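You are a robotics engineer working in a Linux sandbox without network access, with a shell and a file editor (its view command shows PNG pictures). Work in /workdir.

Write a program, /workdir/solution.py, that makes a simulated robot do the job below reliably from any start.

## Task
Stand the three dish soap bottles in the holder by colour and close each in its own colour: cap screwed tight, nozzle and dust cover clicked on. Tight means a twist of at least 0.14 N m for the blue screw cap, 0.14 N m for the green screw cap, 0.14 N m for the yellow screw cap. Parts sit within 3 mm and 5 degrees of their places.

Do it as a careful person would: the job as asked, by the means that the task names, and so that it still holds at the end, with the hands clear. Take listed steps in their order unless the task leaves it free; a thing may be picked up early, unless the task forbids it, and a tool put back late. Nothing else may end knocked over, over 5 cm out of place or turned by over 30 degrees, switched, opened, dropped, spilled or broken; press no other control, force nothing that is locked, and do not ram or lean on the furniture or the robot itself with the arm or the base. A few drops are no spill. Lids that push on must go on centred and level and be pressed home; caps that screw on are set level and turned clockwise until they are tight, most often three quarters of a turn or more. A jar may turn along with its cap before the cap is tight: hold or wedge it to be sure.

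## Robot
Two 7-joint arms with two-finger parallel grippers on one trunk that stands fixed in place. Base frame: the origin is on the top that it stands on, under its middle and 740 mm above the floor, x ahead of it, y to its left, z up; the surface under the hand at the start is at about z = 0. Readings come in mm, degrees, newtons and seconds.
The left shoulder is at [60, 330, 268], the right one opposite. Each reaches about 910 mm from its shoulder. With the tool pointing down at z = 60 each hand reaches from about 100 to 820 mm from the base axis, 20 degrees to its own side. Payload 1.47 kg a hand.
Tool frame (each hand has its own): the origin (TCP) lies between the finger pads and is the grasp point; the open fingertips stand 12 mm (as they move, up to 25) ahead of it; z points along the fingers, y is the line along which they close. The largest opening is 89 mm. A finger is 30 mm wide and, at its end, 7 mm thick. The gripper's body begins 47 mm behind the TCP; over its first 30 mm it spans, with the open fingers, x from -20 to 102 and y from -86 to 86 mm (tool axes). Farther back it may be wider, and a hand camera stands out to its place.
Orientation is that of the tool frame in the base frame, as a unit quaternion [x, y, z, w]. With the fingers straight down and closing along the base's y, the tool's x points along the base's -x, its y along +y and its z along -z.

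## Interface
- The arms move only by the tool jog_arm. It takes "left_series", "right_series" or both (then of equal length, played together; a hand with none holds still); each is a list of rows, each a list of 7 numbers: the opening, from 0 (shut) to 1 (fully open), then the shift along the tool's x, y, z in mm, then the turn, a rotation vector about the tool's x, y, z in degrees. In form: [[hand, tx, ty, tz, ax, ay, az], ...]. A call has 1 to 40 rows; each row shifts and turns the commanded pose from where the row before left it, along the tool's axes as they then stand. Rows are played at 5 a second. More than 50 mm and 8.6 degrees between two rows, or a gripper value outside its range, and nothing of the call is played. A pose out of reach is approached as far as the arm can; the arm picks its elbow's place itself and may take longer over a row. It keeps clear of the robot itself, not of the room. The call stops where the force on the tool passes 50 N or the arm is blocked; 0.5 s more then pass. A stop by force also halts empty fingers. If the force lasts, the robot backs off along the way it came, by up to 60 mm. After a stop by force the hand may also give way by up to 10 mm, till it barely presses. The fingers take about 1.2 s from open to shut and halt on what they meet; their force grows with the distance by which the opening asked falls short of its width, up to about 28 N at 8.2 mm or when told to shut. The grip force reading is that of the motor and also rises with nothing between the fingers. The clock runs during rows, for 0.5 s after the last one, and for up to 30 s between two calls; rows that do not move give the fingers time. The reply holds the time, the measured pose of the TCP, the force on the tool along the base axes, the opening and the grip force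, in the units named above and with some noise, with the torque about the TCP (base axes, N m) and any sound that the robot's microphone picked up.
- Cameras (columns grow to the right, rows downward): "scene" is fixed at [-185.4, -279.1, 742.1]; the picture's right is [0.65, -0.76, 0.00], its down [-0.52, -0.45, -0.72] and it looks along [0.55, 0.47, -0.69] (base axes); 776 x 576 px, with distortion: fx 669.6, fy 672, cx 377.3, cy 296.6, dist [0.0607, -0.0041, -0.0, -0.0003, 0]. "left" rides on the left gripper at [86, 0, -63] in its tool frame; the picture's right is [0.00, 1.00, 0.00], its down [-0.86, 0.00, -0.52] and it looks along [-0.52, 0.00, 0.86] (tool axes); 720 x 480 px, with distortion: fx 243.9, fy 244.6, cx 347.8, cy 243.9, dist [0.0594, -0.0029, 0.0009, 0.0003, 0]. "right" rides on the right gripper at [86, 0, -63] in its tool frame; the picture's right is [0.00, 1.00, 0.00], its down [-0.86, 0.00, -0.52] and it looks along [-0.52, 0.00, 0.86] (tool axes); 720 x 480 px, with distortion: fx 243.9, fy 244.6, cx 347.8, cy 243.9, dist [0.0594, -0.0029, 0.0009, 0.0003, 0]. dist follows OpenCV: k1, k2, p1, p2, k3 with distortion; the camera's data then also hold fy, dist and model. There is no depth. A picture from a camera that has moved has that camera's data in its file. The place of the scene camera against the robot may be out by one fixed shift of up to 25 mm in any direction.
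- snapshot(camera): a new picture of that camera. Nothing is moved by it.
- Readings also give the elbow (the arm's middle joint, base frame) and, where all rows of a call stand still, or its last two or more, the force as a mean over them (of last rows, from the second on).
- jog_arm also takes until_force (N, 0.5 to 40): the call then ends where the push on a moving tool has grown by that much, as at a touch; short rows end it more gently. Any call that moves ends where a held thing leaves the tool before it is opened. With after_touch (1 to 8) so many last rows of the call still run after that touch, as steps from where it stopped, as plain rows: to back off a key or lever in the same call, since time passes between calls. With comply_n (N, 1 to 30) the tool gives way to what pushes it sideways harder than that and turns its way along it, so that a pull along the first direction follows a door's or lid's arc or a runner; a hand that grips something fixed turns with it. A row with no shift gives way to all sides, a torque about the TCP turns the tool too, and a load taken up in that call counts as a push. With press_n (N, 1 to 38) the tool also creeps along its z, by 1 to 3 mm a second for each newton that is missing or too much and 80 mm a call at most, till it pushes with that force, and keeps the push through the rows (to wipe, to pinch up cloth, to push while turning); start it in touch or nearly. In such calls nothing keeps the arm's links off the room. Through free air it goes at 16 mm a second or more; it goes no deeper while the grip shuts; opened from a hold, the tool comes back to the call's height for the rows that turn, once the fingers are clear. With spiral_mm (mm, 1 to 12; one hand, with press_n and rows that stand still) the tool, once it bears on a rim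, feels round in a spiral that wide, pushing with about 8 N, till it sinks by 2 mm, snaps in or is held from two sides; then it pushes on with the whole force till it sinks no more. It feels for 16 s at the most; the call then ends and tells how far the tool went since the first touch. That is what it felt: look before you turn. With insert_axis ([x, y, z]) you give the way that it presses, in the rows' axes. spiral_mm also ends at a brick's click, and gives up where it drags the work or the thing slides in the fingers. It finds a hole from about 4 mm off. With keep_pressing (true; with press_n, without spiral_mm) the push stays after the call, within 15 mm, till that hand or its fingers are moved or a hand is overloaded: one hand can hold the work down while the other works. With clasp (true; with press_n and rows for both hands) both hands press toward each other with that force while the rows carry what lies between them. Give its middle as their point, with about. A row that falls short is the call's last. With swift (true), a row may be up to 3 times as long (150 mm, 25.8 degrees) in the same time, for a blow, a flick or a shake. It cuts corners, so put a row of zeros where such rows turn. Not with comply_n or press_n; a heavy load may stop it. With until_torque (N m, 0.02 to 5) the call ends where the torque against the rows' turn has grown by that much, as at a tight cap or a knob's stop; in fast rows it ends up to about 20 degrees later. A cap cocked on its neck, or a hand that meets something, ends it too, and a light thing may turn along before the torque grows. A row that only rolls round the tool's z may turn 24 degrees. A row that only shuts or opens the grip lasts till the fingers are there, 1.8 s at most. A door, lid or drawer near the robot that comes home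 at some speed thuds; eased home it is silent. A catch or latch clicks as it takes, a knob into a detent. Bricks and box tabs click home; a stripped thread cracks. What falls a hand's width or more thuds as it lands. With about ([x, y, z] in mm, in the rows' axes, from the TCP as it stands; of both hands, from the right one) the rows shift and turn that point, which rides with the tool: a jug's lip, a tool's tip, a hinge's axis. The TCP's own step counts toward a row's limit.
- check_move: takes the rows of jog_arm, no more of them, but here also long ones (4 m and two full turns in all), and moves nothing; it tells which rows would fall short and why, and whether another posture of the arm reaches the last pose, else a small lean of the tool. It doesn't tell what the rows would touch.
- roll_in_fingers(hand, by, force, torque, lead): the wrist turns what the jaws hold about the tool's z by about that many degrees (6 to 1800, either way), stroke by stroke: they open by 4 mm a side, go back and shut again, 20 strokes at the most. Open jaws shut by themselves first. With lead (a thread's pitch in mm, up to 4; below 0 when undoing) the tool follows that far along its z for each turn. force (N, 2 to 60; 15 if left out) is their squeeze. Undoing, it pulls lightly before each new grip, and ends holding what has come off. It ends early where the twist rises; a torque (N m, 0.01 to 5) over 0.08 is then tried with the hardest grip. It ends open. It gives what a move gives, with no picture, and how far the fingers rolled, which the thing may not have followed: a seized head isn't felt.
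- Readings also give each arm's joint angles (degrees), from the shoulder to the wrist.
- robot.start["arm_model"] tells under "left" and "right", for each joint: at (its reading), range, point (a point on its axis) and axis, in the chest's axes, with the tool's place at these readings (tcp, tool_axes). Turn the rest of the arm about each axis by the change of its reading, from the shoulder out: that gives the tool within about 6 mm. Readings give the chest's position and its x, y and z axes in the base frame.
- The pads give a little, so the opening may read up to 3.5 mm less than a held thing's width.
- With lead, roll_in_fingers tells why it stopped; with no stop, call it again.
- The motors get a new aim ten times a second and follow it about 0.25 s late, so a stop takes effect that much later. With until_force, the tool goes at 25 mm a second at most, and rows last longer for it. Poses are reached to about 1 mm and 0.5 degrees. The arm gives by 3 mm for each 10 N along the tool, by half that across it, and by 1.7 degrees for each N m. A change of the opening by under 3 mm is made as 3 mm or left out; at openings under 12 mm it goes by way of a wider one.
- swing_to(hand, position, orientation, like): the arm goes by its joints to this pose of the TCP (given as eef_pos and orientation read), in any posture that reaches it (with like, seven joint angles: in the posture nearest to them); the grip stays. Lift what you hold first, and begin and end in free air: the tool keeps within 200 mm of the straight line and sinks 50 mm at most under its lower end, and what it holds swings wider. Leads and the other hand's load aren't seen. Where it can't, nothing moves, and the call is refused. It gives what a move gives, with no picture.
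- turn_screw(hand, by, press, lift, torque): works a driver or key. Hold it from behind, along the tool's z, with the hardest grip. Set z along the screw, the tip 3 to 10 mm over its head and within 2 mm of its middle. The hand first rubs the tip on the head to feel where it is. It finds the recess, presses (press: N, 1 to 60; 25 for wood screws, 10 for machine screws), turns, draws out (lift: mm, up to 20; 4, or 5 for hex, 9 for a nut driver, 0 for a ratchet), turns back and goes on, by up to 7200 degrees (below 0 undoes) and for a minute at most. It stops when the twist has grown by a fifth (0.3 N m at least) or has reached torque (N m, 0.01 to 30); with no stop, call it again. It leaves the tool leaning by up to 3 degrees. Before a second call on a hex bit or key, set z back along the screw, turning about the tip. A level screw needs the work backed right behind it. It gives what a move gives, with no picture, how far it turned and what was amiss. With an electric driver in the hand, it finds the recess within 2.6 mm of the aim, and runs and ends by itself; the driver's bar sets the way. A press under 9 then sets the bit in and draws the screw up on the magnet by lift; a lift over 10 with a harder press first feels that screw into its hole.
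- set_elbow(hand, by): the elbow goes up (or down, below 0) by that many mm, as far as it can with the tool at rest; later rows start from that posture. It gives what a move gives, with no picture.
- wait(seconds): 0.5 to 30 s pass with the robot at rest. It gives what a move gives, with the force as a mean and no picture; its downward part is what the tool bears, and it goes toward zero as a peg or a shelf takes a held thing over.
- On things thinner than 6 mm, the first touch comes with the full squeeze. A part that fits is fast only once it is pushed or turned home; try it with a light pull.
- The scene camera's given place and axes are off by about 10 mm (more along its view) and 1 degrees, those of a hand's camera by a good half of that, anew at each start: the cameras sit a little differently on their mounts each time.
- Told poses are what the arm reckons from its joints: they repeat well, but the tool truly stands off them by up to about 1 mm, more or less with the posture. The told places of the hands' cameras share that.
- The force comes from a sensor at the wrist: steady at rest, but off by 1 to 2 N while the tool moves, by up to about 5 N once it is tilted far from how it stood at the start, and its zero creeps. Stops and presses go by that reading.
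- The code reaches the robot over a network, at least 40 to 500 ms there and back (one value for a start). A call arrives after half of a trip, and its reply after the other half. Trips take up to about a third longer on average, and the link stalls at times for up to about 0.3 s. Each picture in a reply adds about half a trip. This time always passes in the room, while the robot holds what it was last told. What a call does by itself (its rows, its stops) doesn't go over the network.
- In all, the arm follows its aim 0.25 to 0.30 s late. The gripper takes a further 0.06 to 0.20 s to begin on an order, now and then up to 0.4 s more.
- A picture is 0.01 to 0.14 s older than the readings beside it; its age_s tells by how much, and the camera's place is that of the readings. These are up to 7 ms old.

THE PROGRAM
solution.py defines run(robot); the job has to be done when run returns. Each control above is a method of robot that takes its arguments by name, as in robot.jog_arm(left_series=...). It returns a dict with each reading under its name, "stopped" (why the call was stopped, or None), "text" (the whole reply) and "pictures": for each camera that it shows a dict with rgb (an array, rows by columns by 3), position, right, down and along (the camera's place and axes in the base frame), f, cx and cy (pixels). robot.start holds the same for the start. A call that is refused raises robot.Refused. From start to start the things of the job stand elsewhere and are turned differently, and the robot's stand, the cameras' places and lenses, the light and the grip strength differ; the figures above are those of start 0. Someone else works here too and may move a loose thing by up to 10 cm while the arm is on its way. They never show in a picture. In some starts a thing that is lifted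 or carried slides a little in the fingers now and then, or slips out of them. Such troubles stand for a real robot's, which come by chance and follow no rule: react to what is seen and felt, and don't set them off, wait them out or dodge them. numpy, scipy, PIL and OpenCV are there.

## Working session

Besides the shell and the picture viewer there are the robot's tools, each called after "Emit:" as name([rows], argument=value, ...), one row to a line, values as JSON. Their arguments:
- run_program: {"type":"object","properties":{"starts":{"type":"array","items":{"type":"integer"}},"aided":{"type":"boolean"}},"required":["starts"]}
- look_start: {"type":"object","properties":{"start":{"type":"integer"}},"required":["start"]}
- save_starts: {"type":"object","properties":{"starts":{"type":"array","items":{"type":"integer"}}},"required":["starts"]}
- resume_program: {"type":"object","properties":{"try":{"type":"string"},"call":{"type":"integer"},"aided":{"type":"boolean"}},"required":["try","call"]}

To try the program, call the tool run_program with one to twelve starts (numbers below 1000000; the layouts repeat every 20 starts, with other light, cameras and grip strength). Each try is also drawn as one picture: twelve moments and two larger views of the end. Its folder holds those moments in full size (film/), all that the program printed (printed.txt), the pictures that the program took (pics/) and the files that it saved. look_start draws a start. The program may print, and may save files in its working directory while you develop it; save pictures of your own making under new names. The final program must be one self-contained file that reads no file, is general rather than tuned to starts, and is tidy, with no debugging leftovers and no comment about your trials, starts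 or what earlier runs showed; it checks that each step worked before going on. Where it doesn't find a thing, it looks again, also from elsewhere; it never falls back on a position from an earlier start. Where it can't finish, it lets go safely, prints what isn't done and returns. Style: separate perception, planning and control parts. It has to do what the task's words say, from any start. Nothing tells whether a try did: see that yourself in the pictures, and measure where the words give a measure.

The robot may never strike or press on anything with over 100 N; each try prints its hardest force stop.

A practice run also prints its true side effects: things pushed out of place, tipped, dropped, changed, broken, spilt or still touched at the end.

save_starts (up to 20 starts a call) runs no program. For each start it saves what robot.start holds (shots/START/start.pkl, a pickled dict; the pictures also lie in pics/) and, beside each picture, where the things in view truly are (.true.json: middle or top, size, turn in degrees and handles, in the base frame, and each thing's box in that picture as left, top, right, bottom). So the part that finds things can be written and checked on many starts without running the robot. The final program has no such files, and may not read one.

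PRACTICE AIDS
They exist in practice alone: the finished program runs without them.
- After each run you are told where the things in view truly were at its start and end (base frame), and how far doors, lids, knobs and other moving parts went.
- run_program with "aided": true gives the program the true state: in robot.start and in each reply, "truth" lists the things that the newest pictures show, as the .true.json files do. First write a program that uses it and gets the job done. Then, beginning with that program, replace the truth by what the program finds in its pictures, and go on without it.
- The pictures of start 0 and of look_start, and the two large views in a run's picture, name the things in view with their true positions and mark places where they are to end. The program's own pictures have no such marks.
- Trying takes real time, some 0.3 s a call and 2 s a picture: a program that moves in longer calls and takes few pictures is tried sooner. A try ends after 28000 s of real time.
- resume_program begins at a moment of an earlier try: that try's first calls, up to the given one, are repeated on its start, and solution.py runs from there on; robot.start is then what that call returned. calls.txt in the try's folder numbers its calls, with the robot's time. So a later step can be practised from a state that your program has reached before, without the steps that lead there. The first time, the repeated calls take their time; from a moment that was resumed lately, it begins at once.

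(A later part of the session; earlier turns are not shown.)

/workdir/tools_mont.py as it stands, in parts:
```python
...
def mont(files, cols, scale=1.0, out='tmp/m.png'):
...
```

```bash
cd /workdir && cat dev/survey_job.py dev/debug.py dev/util.py tools_mont.py
```

```text
def run(robot):
    arms={s:Arm(robot,s) for s in SIDES}
    for a in arms.values():
        a.move(np.r_[a.aim[:2],380]); a.move([340,a.sign*600,380],a.sign*180)
    for a in arms.values():
        s=a.sign; V=[]
        for p,y in [((380,s*230,330),180),((230,s*110,330),180),((300,s*90,330),0)]:
            a.move(p,y); V.append(a.look())
        h=find_holder(V[-1]); log('holder',h and (h.position,h.yaw))
        if h is None: continue
        for z,y in [(220,0),(160,s*100),(160,s*200),(110,s*100)]:
            a.move(np.r_[h.position[:2],z],y); V.append(a.look())
        q=calibrate(a.camera,V[2:6],h); log('calib',q,h.position,h.yaw,a.camera.error)
        a.move(np.r_[a.aim[:2],330]); a.move([340,s*600,380],s*180)


# ------------------------------- development harness -------------------------------
import pickle, time, traceback, builtins
_run = run
_LOG = open("log.txt", "w")
def log(*a):
    builtins.print(*a, file=_LOG); _LOG.flush()
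np.set_printoptions(precision=1, suppress=True, linewidth=220)
class _Spy:
    def __init__(s, robot):
        s._r = robot; s.start = robot.start; s.Refused = robot.Refused; s.n = 0; s.last = robot.start; s.truth = {}
        pickle.dump(dict(robot.start), open("start.pkl", "wb"))
    def __getattr__(s, name):
        def f(**k):
            r = getattr(s._r, name)(**k); s.n += 1
            if r.get("truth"): s.truth = {t["name"]: t for t in r["truth"]}
            if name == "snapshot":
                c = k["camera"]; pic = dict(r["pictures"][c]); pic.pop("rgb")
                pickle.dump({"pic": pic, "state": {a: b for a, b in s.last.items() if a not in ("pictures", "truth")}, "truth": r.get("truth")}, open(f"snap_{s.n:03d}_{c}.pkl", "wb"))
                log(s.n, "snap", c); return r
            h = k.get("hand") or ("left" if "left_series" in k else "right")
            extra = [l.split("; the commanded pose")[0][:300] for l in r["text"].split("\n") if not l.startswith(("left_", "right_", "chest", "t:", "left joints", "right joints"))]
            if name == "check_move":
                log(s.n, "check", h[0], extra); return r
            s.last = r
            R = Rotation.from_quat(r[h + "_orientation"]).as_matrix()
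            log(s.n, name[:4], h[0], r["t"], {a: b for a, b in k.items() if "series" not in a and a not in ("hand", "like", "orientation")} or "", r[h + "_eef_pos"], "yaw%.1f" % np.degrees(np.arctan2(-R[0, 1], R[1, 1])), "F", r[h + "_force"], "Tz", r[h + "_torque"][2], "w", r[h + "_gripper_width"], r[h + "_finger_force"], "q", [round(a) for a in r[h + "_joint angles"]], extra or "")
            return r
        return f
SPY = None
def run(robot):
    global SPY
    SPY = _Spy(robot); t0 = time.time()
    try: _run(SPY)
    except Exception:
        log(traceback.format_exc()); raise
    finally: log("real time", round(time.time() - t0), "cpu", round(time.process_time()))
import pickle, glob, os, cv2, numpy as np, re, json
def ns(*files):
    g={}
    for f in files: exec(compile(open(f).read(),f,'exec'),g)
    return g
def snaps(run,cam='*'):
    out=[]
    for f in sorted(glob.glob(f'{run}/snap_*_{cam}.pkl')):
        s=pickle.load(open(f,'rb')); n,c=re.search(r'snap_(\d+)_(\w+)\.pkl',f).groups(); s['n']=int(n); s['cam']=c; out.append(s)
    pics={c:sorted(p for p in glob.glob(f'{run}/pics/*_{c}.png') if not os.path.basename(p).startswith('000')) for c in ('left','right','scene')}
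    for c in pics:
        for s,p in zip([s for s in out if s['cam']==c],sorted(pics[c],key=lambda p:int(os.path.basename(p).split('_')[0]))): s['file']=p
    return out
def rgb(s):
    p=dict(s['pic']); p['rgb']=cv2.imread(s['file'])[...,::-1].copy(); return p
import cv2, numpy as np, sys
def mont(files, cols, scale=1.0, out='tmp/m.png'):
    ims=[cv2.imread(f) if isinstance(f,str) else f for f in files]
    ims=[cv2.resize(i,None,fx=scale,fy=scale,interpolation=cv2.INTER_AREA if scale<1 else cv2.INTER_CUBIC) for i in ims]
    h=max(i.shape[0] for i in ims); w=max(i.shape[1] for i in ims)
    rows=(len(ims)+cols-1)//cols
    M=np.zeros((rows*h,cols*w,3),np.uint8)
    for k,i in enumerate(ims):
        M[(k//cols)*h:(k//cols)*h+i.shape[0],(k%cols)*w:(k%cols)*w+i.shape[1]]=i
    cv2.imwrite(out,M)
```

Emit:
run_program(starts=[0,1], aided=true)

```text
start 0: the program ran to its end; ended at 82 s after 36 calls; force stops 0; side effects: none; picture: runs/012_start0/film.png
truly, at the start (base frame, mm): blue dish soap bottle middle [261.0, -121.0, 69.0], turned -115.0 degrees; green dish soap bottle middle [413.0, 267.0, 69.0], turned 55.0 degrees; yellow dish soap bottle middle [382.0, 373.0, 69.0], turned -43.0 degrees; blue screw cap middle [311.0, 326.0, 18.0], turned -68.0 degrees; blue nozzle middle [165.0, -101.0, 9.0], turned 86.0 degrees; blue dust cover middle [155.0, 150.0, 13.0], turned -84.0 degrees; green screw cap middle [431.0, -169.0, 18.0], turned -109.0 degrees; green nozzle middle [90.0, 109.0, 9.0], turned 19.0 degrees; green dust cover middle [226.0, 80.0, 13.0], turned 13.0 degrees; yellow screw cap middle [313.0, 198.0, 18.0], turned -101.0 degrees; yellow nozzle middle [289.0, -46.0, 9.0], turned -115.0 degrees; yellow dust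 cover middle [253.0, 180.0, 13.0], turned -158.0 degrees; pump barrel middle [410.0, -285.0, 42.0], turned -90.0 degrees; ball cage middle [320.0, -285.0, 9.0], turned -90.0 degrees; leaflet middle [617.0, 144.0, 133.0], turned -86.0 degrees; gasket middle [387.0, -375.0, 19.0], turned -90.0 degrees
truly, at the end (base frame, mm): blue dish soap bottle middle [261.0, -121.0, 69.0], turned -115.0 degrees; green dish soap bottle middle [413.0, 267.0, 69.0], turned 55.0 degrees; yellow dish soap bottle middle [382.0, 373.0, 69.0], turned -43.0 degrees; blue screw cap middle [311.0, 326.0, 18.0], turned -68.0 degrees; blue nozzle middle [165.0, -101.0, 9.0], turned 86.0 degrees; blue dust cover middle [155.0, 150.0, 13.0], turned -84.0 degrees; green screw cap middle [431.0, -169.0, 18.0], turned -109.0 degrees; green nozzle middle [90.0, 109.0, 9.0], turned 19.0 degrees; green dust cover middle [226.0, 80.0, 13.0], turned 13.0 degrees; yellow screw cap middle [313.0, 198.0, 18.0], turned -101.0 degrees; yellow nozzle middle [289.0, -46.0, 9.0], turned -115.0 degrees; yellow dust cover middle [253.0, 180.0, 13.0], turned -158.0 degrees; piston middle [410.0, -610.0, 38.0], turned -90.0 degrees; leaflet middle [619.0, -540.0, 133.0], turned -90.0 degrees; valve ball middle [325.0, -375.0, 19.0], turned -90.0 degrees; gasket middle [387.0, -375.0, 19.0], turned -90.0 degrees

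start 1: the program ran to its end; ended at 91 s after 36 calls; force stops 0; side effects: none; picture: runs/012_start1/film.png
truly, at the start (base frame, mm): blue dish soap bottle middle [330.0, -245.0, 69.0], turned -89.0 degrees; green dish soap bottle middle [382.0, 242.0, 69.0], turned -156.0 degrees; yellow dish soap bottle middle [417.0, 341.0, 69.0], turned -161.0 degrees; blue screw cap middle [207.0, 314.0, 18.0], turned 151.0 degrees; blue nozzle middle [249.0, -75.0, 9.0], turned -99.0 degrees; blue dust cover middle [241.0, 122.0, 13.0], turned -144.0 degrees; green screw cap middle [400.0, -181.0, 18.0], turned 3.0 degrees; green nozzle middle [126.0, 31.0, 9.0], turned -171.0 degrees; green dust cover middle [264.0, -12.0, 13.0], turned -174.0 degrees; yellow screw cap middle [309.0, 212.0, 18.0], turned -69.0 degrees; yellow nozzle middle [235.0, -133.0, 9.0], turned -176.0 degrees; yellow dust cover middle [234.0, 246.0, 13.0], turned 158.0 degrees; leaflet middle [553.0, -37.0, 133.0], turned -89.0 degrees; pump barrel middle [360.0, -335.0, 42.0], turned -90.0 degrees; ball cage middle [270.0, -335.0, 9.0], turned -90.0 degrees; gasket middle [337.0, -425.0, 19.0], turned -90.0 degrees
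truly, at the end (base frame, mm): blue dish soap bottle middle [330.0, -245.0, 69.0], turned -89.0 degrees; green dish soap bottle middle [382.0, 242.0, 69.0], turned -156.0 degrees; yellow dish soap bottle middle [417.0, 341.0, 69.0], turned -161.0 degrees; blue screw cap middle [207.0, 314.0, 18.0], turned 151.0 degrees; blue nozzle middle [249.0, -75.0, 9.0], turned -99.0 degrees; blue dust cover middle [241.0, 122.0, 13.0], turned -144.0 degrees; green screw cap middle [400.0, -181.0, 18.0], turned 3.0 degrees; green nozzle middle [126.0, 31.0, 9.0], turned -171.0 degrees; green dust cover middle [264.0, -12.0, 13.0], turned -174.0 degrees; yellow screw cap middle [309.0, 212.0, 18.0], turned -69.0 degrees; yellow nozzle middle [235.0, -133.0, 9.0], turned -176.0 degrees; yellow dust cover middle [234.0, 246.0, 13.0], turned 158.0 degrees; piston middle [360.0, -660.0, 38.0], turned -90.0 degrees; leaflet middle [569.0, -590.0, 133.0], turned -90.0 degrees; gasket middle [337.0, -425.0, 19.0], turned -90.0 degrees; valve ball middle [275.0, -425.0, 19.0], turned -90.0 degrees
```

```bash
cd /workdir && cut -c1-200 runs/012_start0/log.txt; grep -E "calib|holder|real" runs/012_start1/log.txt; ls runs/012_start0/pics; python3 -c "
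from tools_mont import *
import glob
f=[p for p in sorted(glob.glob('runs/012_start0/pics/*.png')) if '/000' not in p]
mont(f,4,0.62,'tmp/m.png')"
```

```text
1 jog_ l 1.5  [304.0, 647.2, 379.7] yaw-0.1 F [-0.1, 0.1, 0.0] Tz 0.0 w 88.8 0.2 q [-40, -15, -11, 107, -3, 88, 130] 
2 jog_ l 7.1  [339.7, 599.8, 379.8] yaw179.9 F [-0.2, 0.2, 0.1] Tz 0.0 w 88.8 0.0 q [-14, -19, -24, 109, -8, 88, -37] 
3 jog_ r 8.9  [449.3, -109.8, 380.0] yaw-0.0 F [-0.3, -0.3, -0.3] Tz 0.0 w 88.8 0.1 q [30, -5, 0, 98, 0, 87, -150] 
4 jog_ r 14.5  [340.5, -600.4, 380.3] yaw-179.8 F [0.2, 0.0, -0.1] Tz 0.0 w 88.8 0.1 q [-18, -18, -21, 109, -6, 88, -38] 
5 jog_ l 17.5  [379.0, 229.6, 328.7] yaw179.9 F [-0.1, 0.0, 0.0] Tz 0.0 w 88.8 0.0 q [0, -29, 14, 127, 7, 82, 11] 
6 snap left
7 jog_ l 20.0  [228.7, 109.8, 328.4] yaw179.9 F [0.1, 0.0, 0.1] Tz 0.0 w 88.8 0.1 q [10, -47, 27, 134, 20, 90, 29] 
8 snap left
9 jog_ l 26.0  [299.4, 90.1, 328.3] yaw0.1 F [-0.4, 0.1, 0.1] Tz 0.0 w 88.8 0.1 q [51, -27, -5, 126, -2, 81, -133] 
10 snap left
holder (array([382.5,  47.5,   0. ]), np.float64(0.0))
11 jog_ l 28.9  [381.6, 48.2, 218.7] yaw0.1 F [-0.2, 0.1, 0.0] Tz 0.01 w 88.8 0.0 q [50, -7, -8, 126, -1, 61, -138] 
12 snap left
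13 jog_ l 33.0  [382.0, 47.9, 158.8] yaw100.1 F [-0.1, 0.0, 0.0] Tz 0.01 w 88.8 0.1 q [44, -3, -2, 132, 0, 51, -38] 
14 snap left
15 jog_ l 37.1  [381.8, 48.1, 159.3] yaw-160.0 F [-0.3, 0.0, 0.0] Tz 0.0 w 88.8 0.1 q [40, -3, 2, 132, 0, 50, 61] 
16 snap left
17 jog_ l 41.3  [382.3, 47.8, 109.4] yaw99.8 F [-0.1, -0.1, 0.0] Tz 0.01 w 88.8 0.0 q [38, 3, 3, 135, 0, 42, -39] 
18 snap left
calib 0.696078431372549 [389.3  49.7   0. ] -0.17763483100314906 [ 1.6  3.2  4.8 -0.1  0.   0.6]
19 jog_ l 44.1  [381.8, 47.4, 329.8] yaw99.8 F [-0.2, 0.0, -0.1] Tz 0.0 w 88.8 0.1 q [42, -10, -1, 111, 0, 79, -39] 
20 jog_ l 47.9  [339.4, 600.3, 379.0] yaw-180.0 F [-0.2, 0.2, 0.1] Tz 0.0 w 88.8 0.1 q [8, -24, -41, 109, -15, 90, -30] 
21 jog_ r 50.9  [379.4, -229.9, 329.0] yaw-179.7 F [0.0, -0.1, 0.1] Tz 0.0 w 88.8 0.0 q [-4, -30, 16, 127, 8, 82, 9] 
22 snap right
23 jog_ r 53.4  [229.0, -110.5, 329.0] yaw-179.9 F [0.4, -0.2, 0.0] Tz -0.01 w 88.8 0.1 q [6, -49, 29, 133, 22, 91, 26] 
24 snap right
25 jog_ r 59.4  [299.7, -90.3, 329.4] yaw-0.2 F [0.2, 0.0, -0.2] Tz 0.0 w 88.8 0.0 q [47, -27, -2, 126, -1, 81, -134] 
26 snap right
holder (array([385.,  40.,   0.]), np.float64(0.0))
27 jog_ r 62.5  [384.7, 39.8, 219.3] yaw-0.2 F [0.0, -0.2, 0.0] Tz 0.0 w 88.8 0.0 q [48, 5, 0, 113, 0, 62, -131] 
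28 snap right
29 jog_ r 66.8  [384.4, 40.1, 159.2] yaw-99.9 F [0.1, 0.0, 0.0] Tz 0.0 w 88.8 0.1 q [51, 9, -2, 118, 1, 53, -32] 
30 snap right
31 jog_ r 70.9  [384.6, 39.9, 159.7] yaw160.0 F [0.2, 0.0, -0.1] Tz 0.0 w 88.8 0.0 q [56, 8, -7, 118, 1, 53, 68] 
32 snap right
33 jog_ r 75.1  [384.9, 39.8, 110.4] yaw-99.9 F [0.3, -0.1, 0.1] Tz -0.01 w 88.8 0.0 q [49, 13, 0, 121, 0, 46, -31] 
34 snap right
calib 0.7121951219512195 [389.2  50.9   0. ] 0.07207342247152838 [ 7.1 -0.9 -1.1 -0.7  0.4 -0.4]
35 jog_ r 77.8  [384.4, 39.7, 330.5] yaw-99.9 F [0.2, 0.1, -0.2] Tz 0.0 w 88.8 0.1 q [48, 2, 1, 97, 0, 80, -31] 
36 jog_ r 82.0  [340.6, -600.4, 379.7] yaw-179.9 F [0.2, 0.0, 0.1] Tz 0.0 w 88.8 0.1 q [16, -26, -45, 108, -18, 91, -26] 
real time 56 cpu 2
holder (array([332.5,   0. ,   0. ]), np.float64(0.0))
calib 0.7 [338.5  -0.5   0. ] 0.9645574071617914 [-2.2 -0.5  1.4 -0.5  0.5 -0.8]
holder (array([330. ,  -2.5,   0. ]), np.float64(0.0))
calib 0.7040358744394619 [339.   1.   0.] -0.2881891760102159 [-3.2  1.2  7.8  0.5 -0.1  0.3]
real time 60 cpu 2
000_left.json
000_left.png
000_right.json
000_right.png
000_scene.json
000_scene.png
008_left.json
008_left.png
011_left.json
011_left.png
014_left.json
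014_left.png
016_left.json
016_left.png
019_left.json
019_left.png
021_left.json
021_left.png
024_left.json
024_left.png
029_right.json
029_right.png
032_right.json
032_right.png
035_right.json
035_right.png
037_right.json
037_right.png
040_right.json
040_right.png
042_right.json
042_right.png
045_right.json
045_right.png
```

View /workdir/tmp/m.png

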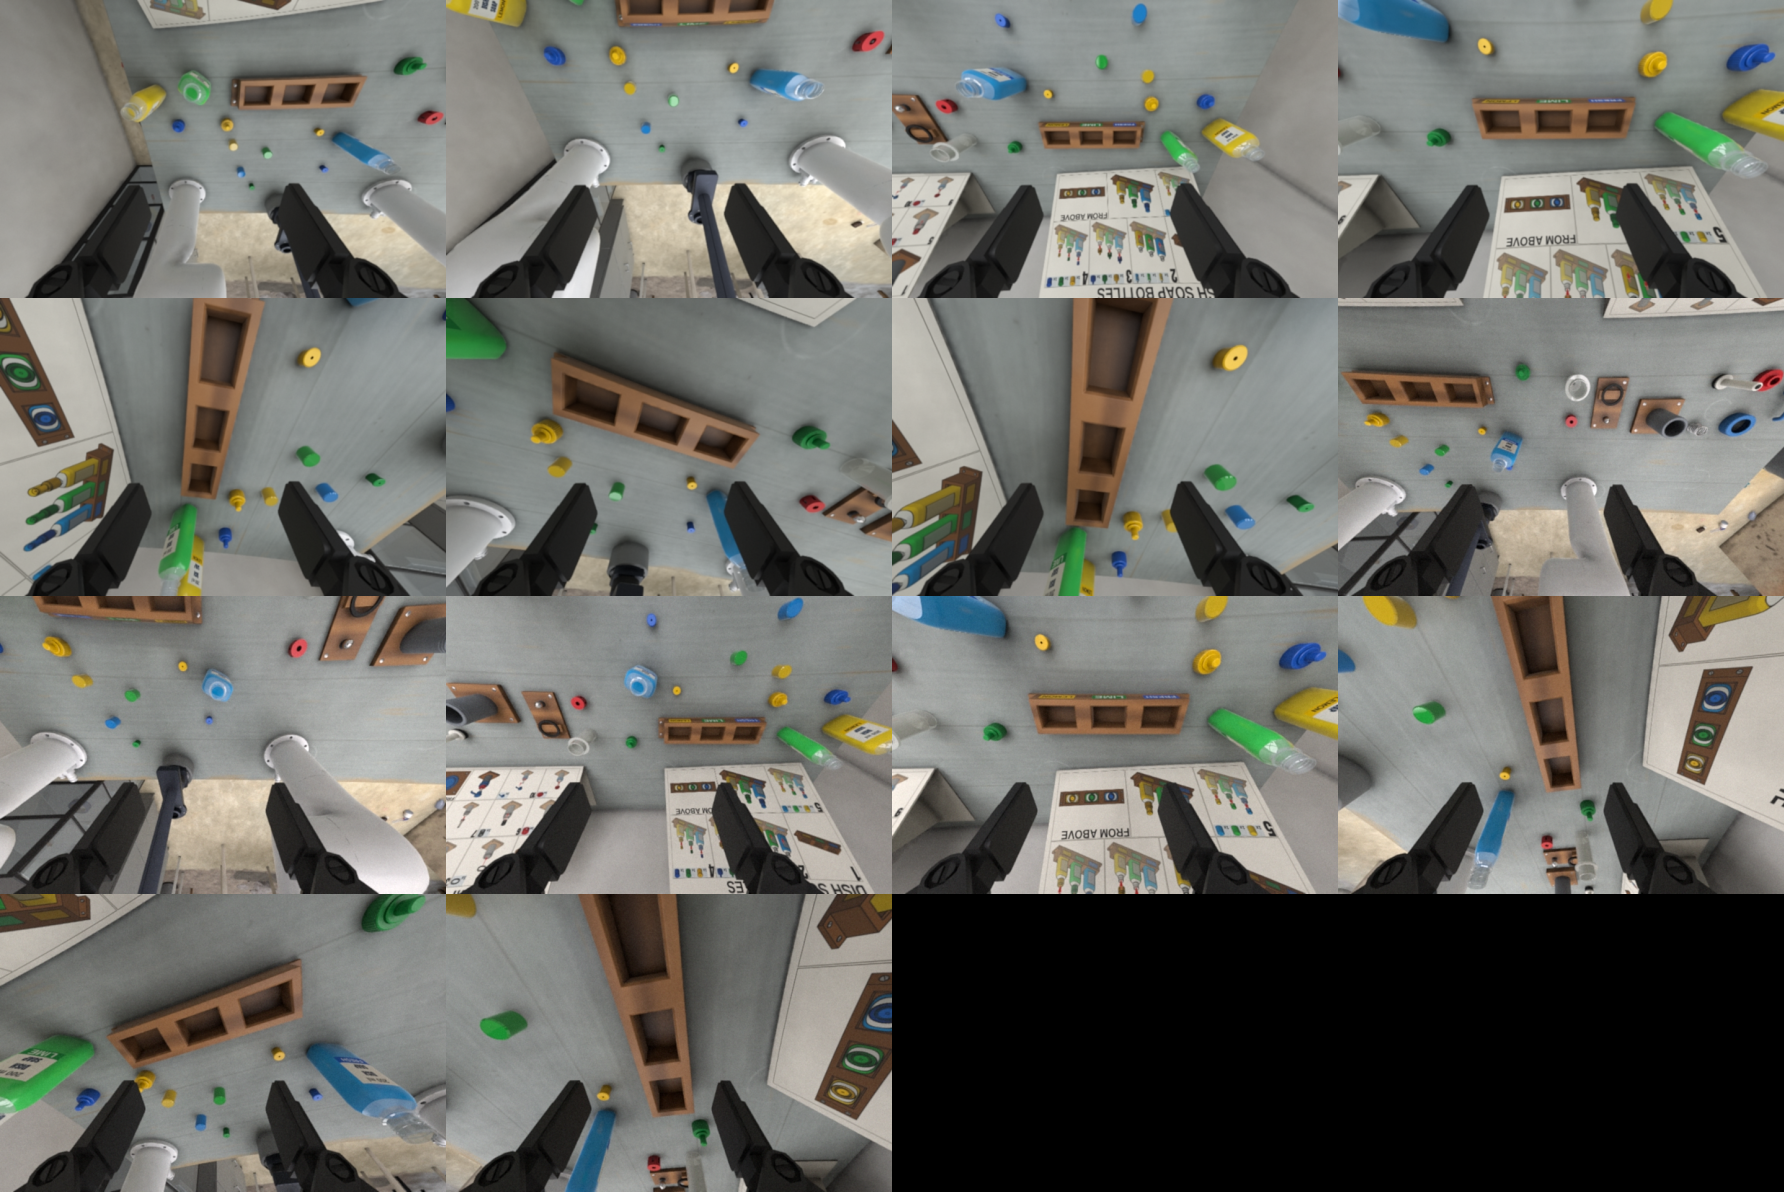

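Emit:
run_program(starts=[2,3,5,9,12,14,17,19], aided=true)

```text
start 2: the program ran to its end; ended at 79 s after 36 calls; force stops 0; side effects: none; picture: runs/013_start2/film.png
truly, at the start (base frame, mm): blue dish soap bottle middle [349.0, -120.0, 69.0], turned 119.0 degrees; green dish soap bottle middle [344.0, 210.0, 69.0], turned -45.0 degrees; yellow dish soap bottle middle [292.0, 295.0, 69.0], turned -130.0 degrees; blue nozzle middle [72.0, -123.0, 9.0], turned -18.0 degrees; blue dust cover middle [181.0, 141.0, 13.0], turned -128.0 degrees; green screw cap middle [173.0, -46.0, 18.0], turned -105.0 degrees; green nozzle middle [100.0, 123.0, 9.0], turned -1.0 degrees; green dust cover middle [121.0, 49.0, 13.0], turned -8.0 degrees; yellow screw cap middle [184.0, 201.0, 18.0], turned -33.0 degrees; yellow nozzle middle [163.0, 30.0, 9.0], turned 3.0 degrees; yellow dust cover middle [34.0, 180.0, 13.0], turned -173.0 degrees; leaflet middle [506.0, 67.0, 133.0], turned -87.0 degrees; pump barrel middle [310.0, -285.0, 42.0], turned -90.0 degrees
truly, at the end (base frame, mm): blue dish soap bottle middle [349.0, -120.0, 69.0], turned 119.0 degrees; green dish soap bottle middle [344.0, 210.0, 69.0], turned -45.0 degrees; yellow dish soap bottle middle [292.0, 295.0, 69.0], turned -130.0 degrees; blue screw cap middle [190.0, 354.0, 18.0], turned -93.0 degrees; blue nozzle middle [72.0, -123.0, 9.0], turned -18.0 degrees; blue dust cover middle [181.0, 141.0, 13.0], turned -128.0 degrees; green screw cap middle [173.0, -46.0, 18.0], turned -105.0 degrees; green nozzle middle [100.0, 123.0, 9.0], turned -1.0 degrees; green dust cover middle [121.0, 49.0, 13.0], turned -8.0 degrees; yellow screw cap middle [184.0, 201.0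, 18.0], turned -33.0 degrees; yellow nozzle middle [163.0, 30.0, 9.0], turned 3.0 degrees; yellow dust cover middle [34.0, 180.0, 13.0], turned -173.0 degrees; leaflet middle [519.0, -540.0, 133.0], turned -90.0 degrees; piston middle [310.0, -610.0, 38.0], turned -90.0 degrees; gasket middle [287.0, -375.0, 19.0], turned -90.0 degrees; valve ball middle [225.0, -375.0, 19.0], turned -90.0 degrees

start 3: the program ran to its end; ended at 80 s after 36 calls; force stops 0; side effects: none; picture: runs/013_start3/film.png
truly, at the start (base frame, mm): blue dish soap bottle middle [391.0, -188.0, 69.0], turned 40.0 degrees; green dish soap bottle middle [429.0, 157.0, 69.0], turned 101.0 degrees; yellow dish soap bottle middle [389.0, 251.0, 69.0], turned 170.0 degrees; blue screw cap middle [364.0, 326.0, 18.0], turned -153.0 degrees; blue nozzle middle [235.0, -265.0, 9.0], turned -166.0 degrees; blue dust cover middle [156.0, -17.0, 13.0], turned -150.0 degrees; green screw cap middle [263.0, -133.0, 18.0], turned -92.0 degrees; green nozzle middle [262.0, 230.0, 9.0], turned -56.0 degrees; green dust cover middle [257.0, 78.0, 13.0], turned -49.0 degrees; yellow screw cap middle [283.0, 168.0, 18.0], turned -113.0 degrees; yellow nozzle middle [265.0, -10.0, 9.0], turned -90.0 degrees; yellow dust cover middle [328.0, 227.0, 13.0], turned -170.0 degrees; leaflet middle [573.0, 40.0, 133.0], turned -91.0 degrees; pump barrel middle [360.0, -335.0, 42.0], turned -90.0 degrees; ball cage middle [270.0, -335.0, 9.0], turned -90.0 degrees; gasket middle [337.0, -425.0, 19.0], turned -90.0 degrees
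truly, at the end (base frame, mm): blue dish soap bottle middle [391.0, -188.0, 69.0], turned 40.0 degrees; green dish soap bottle middle [429.0, 157.0, 69.0], turned 101.0 degrees; yellow dish soap bottle middle [389.0, 251.0, 69.0], turned 170.0 degrees; blue screw cap middle [364.0, 326.0, 18.0], turned -153.0 degrees; blue nozzle middle [235.0, -265.0, 9.0], turned -166.0 degrees; blue dust cover middle [156.0, -17.0, 13.0], turned -150.0 degrees; green screw cap middle [263.0, -133.0, 18.0], turned -92.0 degrees; green nozzle middle [262.0, 230.0, 9.0], turned -56.0 degrees; green dust cover middle [257.0, 78.0, 13.0], turned -49.0 degrees; yellow screw cap middle [283.0, 168.0, 18.0], turned -113.0 degrees; yellow nozzle middle [265.0, -10.0, 9.0], turned -90.0 degrees; yellow dust cover middle [328.0, 227.0, 13.0], turned -170.0 degrees; piston middle [360.0, -660.0, 38.0], turned -90.0 degrees; leaflet middle [569.0, -590.0, 133.0], turned -90.0 degrees; gasket middle [337.0, -425.0, 19.0], turned -90.0 degrees; valve ball middle [275.0, -425.0, 19.0], turned -90.0 degrees

start 5: the program ran to its end; ended at 78 s after 36 calls; force stops 0; side effects: none; picture: runs/013_start5/film.png
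truly, at the start (base frame, mm): blue dish soap bottle middle [467.0, -231.0, 69.0], turned -8.0 degrees; green dish soap bottle middle [368.0, 208.0, 69.0], turned -82.0 degrees; yellow dish soap bottle middle [300.0, 255.0, 69.0], turned -169.0 degrees; blue screw cap middle [188.0, 242.0, 18.0], turned -153.0 degrees; blue nozzle middle [243.0, -205.0, 9.0], turned -125.0 degrees; blue dust cover middle [209.0, 52.0, 13.0], turned 94.0 degrees; green screw cap middle [279.0, -268.0, 18.0], turned 163.0 degrees; green nozzle middle [233.0, 150.0, 9.0], turned 119.0 degrees; green dust cover middle [197.0, -65.0, 13.0], turned 42.0 degrees; yellow screw cap middle [302.0, 161.0, 18.0], turned -158.0 degrees; yellow nozzle middle [263.0, -72.0, 9.0], turned -127.0 degrees; yellow dust cover middle [72.0, 203.0, 13.0], turned 14.0 degrees; leaflet middle [556.0, 46.0, 133.0], turned -83.0 degrees; pump barrel middle [360.0, -335.0, 42.0], turned -90.0 degrees; ball cage middle [270.0, -335.0, 9.0], turned -90.0 degrees; gasket middle [337.0, -425.0, 19.0], turned -90.0 degrees
truly, at the end (base frame, mm): blue dish soap bottle middle [467.0, -231.0, 69.0], turned -8.0 degrees; green dish soap bottle middle [368.0, 208.0, 69.0], turned -82.0 degrees; yellow dish soap bottle middle [300.0, 255.0, 69.0], turned -169.0 degrees; blue screw cap middle [188.0, 242.0, 18.0], turned -153.0 degrees; blue nozzle middle [243.0, -205.0, 9.0], turned -125.0 degrees; blue dust cover middle [209.0, 52.0, 13.0], turned 94.0 degrees; green screw cap middle [279.0, -268.0, 18.0], turned 163.0 degrees; green nozzle middle [233.0, 150.0, 9.0], turned 119.0 degrees; green dust cover middle [197.0, -65.0, 13.0], turned 42.0 degrees; yellow screw cap middle [302.0, 161.0, 18.0], turned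 -158.0 degrees; yellow nozzle middle [263.0, -72.0, 9.0], turned -127.0 degrees; yellow dust cover middle [72.0, 203.0, 13.0], turned 14.0 degrees; piston middle [360.0, -660.0, 38.0], turned -90.0 degrees; leaflet middle [569.0, -590.0, 133.0], turned -90.0 degrees; gasket middle [337.0, -425.0, 19.0], turned -90.0 degrees; valve ball middle [275.0, -425.0, 19.0], turned -90.0 degrees

start 9: the program ran to its end; ended at 77 s after 36 calls; force stops 0; side effects: none; picture: runs/013_start9/film.png
truly, at the start (base frame, mm): blue dish soap bottle middle [395.0, -202.0, 69.0], turned -133.0 degrees; green dish soap bottle middle [440.0, 266.0, 69.0], turned 178.0 degrees; yellow dish soap bottle middle [367.0, 336.0, 69.0], turned 100.0 degrees; blue screw cap middle [170.0, 293.0, 18.0], turned 40.0 degrees; blue nozzle middle [262.0, -139.0, 9.0], turned 13.0 degrees; blue dust cover middle [222.0, 51.0, 13.0], turned 5.0 degrees; green screw cap middle [347.0, -126.0, 18.0], turned -128.0 degrees; green nozzle middle [294.0, 134.0, 9.0], turned 105.0 degrees; green dust cover middle [288.0, 91.0, 13.0], turned -145.0 degrees; yellow screw cap middle [286.0, 274.0, 18.0], turned -70.0 degrees; yellow nozzle middle [275.0, -4.0, 9.0], turned 144.0 degrees; yellow dust cover middle [216.0, 125.0, 13.0], turned 25.0 degrees; pump barrel middle [410.0, -285.0, 42.0], turned -90.0 degrees; leaflet middle [590.0, 55.0, 133.0], turned -93.0 degrees; ball cage middle [320.0, -285.0, 9.0], turned -90.0 degrees; gasket middle [387.0, -375.0, 19.0], turned -90.0 degrees
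truly, at the end (base frame, mm): blue dish soap bottle middle [395.0, -202.0, 69.0], turned -133.0 degrees; green dish soap bottle middle [440.0, 266.0, 69.0], turned 178.0 degrees; yellow dish soap bottle middle [367.0, 336.0, 69.0], turned 100.0 degrees; blue screw cap middle [170.0, 293.0, 18.0], turned 40.0 degrees; blue nozzle middle [262.0, -139.0, 9.0], turned 13.0 degrees; blue dust cover middle [222.0, 51.0, 13.0], turned 5.0 degrees; green screw cap middle [347.0, -126.0, 18.0], turned -128.0 degrees; green nozzle middle [294.0, 134.0, 9.0], turned 105.0 degrees; green dust cover middle [288.0, 91.0, 13.0], turned -145.0 degrees; yellow screw cap middle [286.0, 274.0, 18.0], turned -70.0 degrees; yellow nozzle middle [275.0, -4.0, 9.0], turned 144.0 degrees; yellow dust cover middle [216.0, 125.0, 13.0], turned 25.0 degrees; piston middle [410.0, -610.0, 38.0], turned -90.0 degrees; leaflet middle [619.0, -540.0, 133.0], turned -90.0 degrees; valve ball middle [325.0, -375.0, 19.0], turned -90.0 degrees; gasket middle [387.0, -375.0, 19.0], turned -90.0 degrees

start 12: the program ran to its end; ended at 79 s after 36 calls; force stops 0; side effects: none; picture: runs/013_start12/film.png
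truly, at the start (base frame, mm): blue dish soap bottle middle [313.0, -228.0, 69.0], turned 118.0 degrees; green dish soap bottle middle [419.0, 147.0, 69.0], turned -64.0 degrees; yellow dish soap bottle middle [486.0, 306.0, 69.0], turned -104.0 degrees; blue screw cap middle [281.0, 330.0, 18.0], turned -106.0 degrees; blue nozzle middle [198.0, -95.0, 9.0], turned -86.0 degrees; blue dust cover middle [218.0, 113.0, 13.0], turned 53.0 degrees; green screw cap middle [244.0, -143.0, 18.0], turned 78.0 degrees; green nozzle middle [258.0, 174.0, 9.0], turned -70.0 degrees; green dust cover middle [264.0, 50.0, 13.0], turned 129.0 degrees; yellow screw cap middle [326.0, 207.0, 18.0], turned -31.0 degrees; yellow nozzle middle [202.0, 43.0, 9.0], turned 50.0 degrees; yellow dust cover middle [267.0, 252.0, 13.0], turned -130.0 degrees; leaflet middle [576.0, -11.0, 133.0], turned -92.0 degrees; pump barrel middle [360.0, -335.0, 42.0], turned -90.0 degrees; ball cage middle [270.0, -335.0, 9.0], turned -90.0 degrees
truly, at the end (base frame, mm): blue dish soap bottle middle [313.0, -228.0, 69.0], turned 118.0 degrees; green dish soap bottle middle [419.0, 147.0, 69.0], turned -64.0 degrees; yellow dish soap bottle middle [486.0, 306.0, 69.0], turned -104.0 degrees; blue screw cap middle [281.0, 330.0, 18.0], turned -106.0 degrees; blue nozzle middle [198.0, -95.0, 9.0], turned -86.0 degrees; blue dust cover middle [218.0, 113.0, 13.0], turned 53.0 degrees; green screw cap middle [244.0, -143.0, 18.0], turned 78.0 degrees; green nozzle middle [258.0, 174.0, 9.0], turned -70.0 degrees; green dust cover middle [264.0, 50.0, 13.0], turned 129.0 degrees; yellow screw cap middle [326.0, 207.0, 18.0], turned -31.0 degrees; yellow nozzle middle [202.0, 43.0, 9.0], turned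 50.0 degrees; yellow dust cover middle [267.0, 252.0, 13.0], turned -130.0 degrees; piston middle [360.0, -660.0, 38.0], turned -90.0 degrees; leaflet middle [569.0, -590.0, 133.0], turned -90.0 degrees; gasket middle [337.0, -425.0, 19.0], turned -90.0 degrees; valve ball middle [275.0, -425.0, 19.0], turned -90.0 degrees

start 14: the program ran to its end; ended at 78 s after 36 calls; force stops 0; side effects: none; picture: runs/013_start14/film.png
truly, at the start (base frame, mm): blue dish soap bottle middle [445.0, -225.0, 69.0], turned 83.0 degrees; green dish soap bottle middle [386.0, 187.0, 69.0], turned -73.0 degrees; yellow dish soap bottle middle [375.0, 294.0, 69.0], turned -118.0 degrees; blue screw cap middle [220.0, 284.0, 18.0], turned -47.0 degrees; blue nozzle middle [139.0, -67.0, 9.0], turned -153.0 degrees; blue dust cover middle [259.0, -16.0, 13.0], turned 36.0 degrees; green screw cap middle [359.0, -222.0, 18.0], turned -162.0 degrees; green dust cover middle [195.0, 10.0, 13.0], turned -62.0 degrees; yellow screw cap middle [269.0, 149.0, 18.0], turned -167.0 degrees; yellow nozzle middle [139.0, -20.0, 9.0], turned 38.0 degrees; yellow dust cover middle [320.0, 202.0, 13.0], turned -27.0 degrees; leaflet middle [556.0, 53.0, 133.0], turned -93.0 degrees; pump barrel middle [360.0, -335.0, 42.0], turned -90.0 degrees; ball cage middle [270.0, -335.0, 9.0], turned -90.0 degrees; gasket middle [337.0, -425.0, 19.0], turned -90.0 degrees; valve ball middle [275.0, -425.0, 19.0], turned -90.0 degrees
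truly, at the end (base frame, mm): blue dish soap bottle middle [445.0, -225.0, 69.0], turned 83.0 degrees; green dish soap bottle middle [386.0, 187.0, 69.0], turned -73.0 degrees; yellow dish soap bottle middle [375.0, 294.0, 69.0], turned -118.0 degrees; blue screw cap middle [220.0, 284.0, 18.0], turned -47.0 degrees; blue nozzle middle [139.0, -67.0, 9.0], turned -153.0 degrees; blue dust cover middle [259.0, -16.0, 13.0], turned 36.0 degrees; green screw cap middle [359.0, -222.0, 18.0], turned -162.0 degrees; green nozzle middle [79.0, 32.0, 9.0], turned -11.0 degrees; green dust cover middle [195.0, 10.0, 13.0], turned -62.0 degrees; yellow screw cap middle [269.0, 149.0, 18.0], turned -167.0 degrees; yellow nozzle middle [139.0, -20.0, 9.0], turned 38.0 degrees; yellow dust cover middle [320.0, 202.0, 13.0], turned -27.0 degrees; piston middle [360.0, -660.0, 38.0], turned -90.0 degrees; leaflet middle [569.0, -590.0, 133.0], turned -90.0 degrees; gasket middle [337.0, -425.0, 19.0], turned -90.0 degrees; valve ball middle [275.0, -425.0, 19.0], turned -90.0 degrees

start 17: the program ran to its end; ended at 92 s after 36 calls; force stops 0; side effects: none; picture: runs/013_start17/film.png
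truly, at the start (base frame, mm): blue dish soap bottle middle [404.0, -245.0, 69.0], turned 160.0 degrees; green dish soap bottle middle [307.0, 258.0, 69.0], turned 41.0 degrees; yellow dish soap bottle middle [389.0, 262.0, 69.0], turned -6.0 degrees; blue screw cap middle [332.0, 325.0, 18.0], turned -168.0 degrees; blue nozzle middle [243.0, -105.0, 9.0], turned -63.0 degrees; blue dust cover middle [264.0, 100.0, 13.0], turned -101.0 degrees; green screw cap middle [292.0, -276.0, 18.0], turned -16.0 degrees; green nozzle middle [211.0, 37.0, 9.0], turned -153.0 degrees; green dust cover middle [409.0, -72.0, 13.0], turned -106.0 degrees; yellow screw cap middle [254.0, 152.0, 18.0], turned -12.0 degrees; yellow nozzle middle [224.0, -47.0, 9.0], turned 172.0 degrees; yellow dust cover middle [189.0, 209.0, 13.0], turned 178.0 degrees; leaflet middle [556.0, 76.0, 133.0], turned -95.0 degrees; pump barrel middle [360.0, -335.0, 42.0], turned -90.0 degrees; ball cage middle [270.0, -335.0, 9.0], turned -90.0 degrees; gasket middle [337.0, -425.0, 19.0], turned -90.0 degrees
truly, at the end (base frame, mm): blue dish soap bottle middle [404.0, -245.0, 69.0], turned 160.0 degrees; green dish soap bottle middle [307.0, 258.0, 69.0], turned 41.0 degrees; yellow dish soap bottle middle [389.0, 262.0, 69.0], turned -6.0 degrees; blue screw cap middle [332.0, 325.0, 18.0], turned -168.0 degrees; blue nozzle middle [243.0, -105.0, 9.0], turned -63.0 degrees; blue dust cover middle [264.0, 100.0, 13.0], turned -101.0 degrees; green screw cap middle [292.0, -276.0, 18.0], turned -16.0 degrees; green nozzle middle [211.0, 37.0, 9.0], turned -153.0 degrees; green dust cover middle [409.0, -72.0, 13.0], turned -106.0 degrees; yellow screw cap middle [254.0, 152.0, 18.0],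 turned -12.0 degrees; yellow nozzle middle [224.0, -47.0, 9.0], turned 172.0 degrees; yellow dust cover middle [189.0, 209.0, 13.0], turned 178.0 degrees; piston middle [360.0, -660.0, 38.0], turned -90.0 degrees; leaflet middle [569.0, -590.0, 133.0], turned -90.0 degrees; gasket middle [337.0, -425.0, 19.0], turned -90.0 degrees; valve ball middle [275.0, -425.0, 19.0], turned -90.0 degrees

start 19: the program ran to its end; ended at 85 s after 36 calls; force stops 0; side effects: none; picture: runs/013_start19/film.png
truly, at the start (base frame, mm): blue dish soap bottle middle [503.0, -157.0, 69.0], turned 69.0 degrees; green dish soap bottle middle [336.0, 201.0, 69.0], turned -85.0 degrees; yellow dish soap bottle middle [359.0, 316.0, 69.0], turned 7.0 degrees; blue screw cap middle [264.0, 312.0, 18.0], turned 149.0 degrees; blue nozzle middle [233.0, -200.0, 9.0], turned 16.0 degrees; blue dust cover middle [265.0, -16.0, 13.0], turned -72.0 degrees; green screw cap middle [286.0, -205.0, 18.0], turned 146.0 degrees; green nozzle middle [209.0, 74.0, 9.0], turned -128.0 degrees; green dust cover middle [165.0, 9.0, 13.0], turned -74.0 degrees; yellow screw cap middle [218.0, 183.0, 18.0], turned 121.0 degrees; yellow nozzle middle [159.0, -38.0, 9.0], turned -7.0 degrees; yellow dust cover middle [169.0, 301.0, 13.0], turned 175.0 degrees; leaflet middle [538.0, 116.0, 133.0], turned -95.0 degrees; pump barrel middle [360.0, -335.0, 42.0], turned -90.0 degrees; ball cage middle [270.0, -335.0, 9.0], turned -90.0 degrees; gasket middle [337.0, -425.0, 19.0], turned -90.0 degrees
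truly, at the end (base frame, mm): blue dish soap bottle middle [503.0, -157.0, 69.0], turned 69.0 degrees; green dish soap bottle middle [336.0, 201.0, 69.0], turned -85.0 degrees; yellow dish soap bottle middle [359.0, 316.0, 69.0], turned 7.0 degrees; blue screw cap middle [264.0, 312.0, 18.0], turned 149.0 degrees; blue nozzle middle [233.0, -200.0, 9.0], turned 16.0 degrees; blue dust cover middle [265.0, -16.0, 13.0], turned -72.0 degrees; green screw cap middle [286.0, -205.0, 18.0], turned 146.0 degrees; green nozzle middle [209.0, 74.0, 9.0], turned -128.0 degrees; green dust cover middle [165.0, 9.0, 13.0], turned -74.0 degrees; yellow screw cap middle [218.0, 183.0, 18.0], turned 121.0 degrees; yellow nozzle middle [159.0, -38.0, 9.0], turned -7.0 degrees; yellow dust cover middle [169.0, 301.0, 13.0], turned 175.0 degrees; piston middle [360.0, -660.0, 38.0], turned -90.0 degrees; leaflet middle [569.0, -590.0, 133.0], turned -90.0 degrees; gasket middle [337.0, -425.0, 19.0], turned -90.0 degrees; valve ball middle [275.0, -425.0, 19.0], turned -90.0 degrees
```

```bash
cd /workdir; for r in runs/013_start*; do echo $r $(grep -E "calib|real" $r/log.txt | cut -c1-110 | sed 's/\([0-9]\.[0-9][0-9]\)[0-9]*/\1/g' | tr '\n' '|'); done; python3 -c "
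from tools_mont import *
import glob
f=[]
for r in sorted(glob.glob('runs/01[23]_start*')):
    p=[p for p in sorted(glob.glob(r+'/pics/*.png')) if '/000' not in p]
    f+= [p[0],p[9]]
mont(f,4,0.62,'tmp/m.png')"
```

```text
runs/013_start12 calib 0.69 [339.5 -1.4 0. ] -0.15 [ 7.6 -1.4 3.8 -0.1 0.1 -0.5]|calib 0.69 [339.7 0.6 0. ] -0.48 [-5.6 1. -1.6 0. 0. -0.1]|real time 63 cpu 3|
runs/013_start14 calib 0.69 [339.4 -0.3 0. ] 0.39 [ 3.2 -2.9 7.7 0.3 0.2 -0.4]|calib 0.69 [339.4 -0.8 0. ] -0.42 [-2.7 -0.6 9.7 0.3 0.2 0.3]|real time 60 cpu 3|
runs/013_start17 calib 0.69 [339.7 1.1 0. ] 0.51 [-1.9 4.7 0.4 0.1 -0.2 -0.5]|calib 0.70 [340.4 -0.6 0. ] -0.22 [-4.8 0.8 -2.4 -0.1 0.4 0.1]|real time 66 cpu 3|
runs/013_start19 calib 0.69 [339.6 -0.4 0. ] 0.03 [-7.7 2. 10.1 -0.3 0.1 -0.2]|calib 0.70 [340. 1.2 0. ] -0.27 [-3.7 -5. -0.2 0.1 -0.2 0.9]|real time 62 cpu 2|
runs/013_start2 calib 0.71 [290.3 50.6 0. ] -0.95 [-0.7 -1.2 -1.7 -0.5 -0.3 0.8]|calib 0.71 [290.9 48.5 0. ] -0.18 [ 2. 1.3 1.5 0.1 -0.1 -0.1]|real time 63 cpu 3|
runs/013_start3 calib 0.68 [339.9 0. 0. ] -0.01 [-2.1 -4.3 -2.5 0.4 0.1 -0.6]|calib 0.69 [338. -0.7 0. ] -0.29 [-8.3 3.3 -6.1 0.2 -0. 0.2]|real time 64 cpu 3|
runs/013_start5 calib 0.71 [339.8 -0.6 0. ] 0.11 [ 4.2 0.6 -0.3 0. 0.1 -0.4]|calib 0.69 [338.6 0.3 0. ] -0.26 [-0. 9.9 -0.2 0. 0.1 -0.1]|real time 59 cpu 3|
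runs/013_start9 calib 0.71 [390.6 49.6 0. ] 0.35 [-4.1 -4.4 13.3 0. 0.4 -1.1]|calib 0.71 [388.8 50. 0. ] 0.00 [-7.1 1. 2. -0. 0.6 0.2]|real time 64 cpu 3|
```

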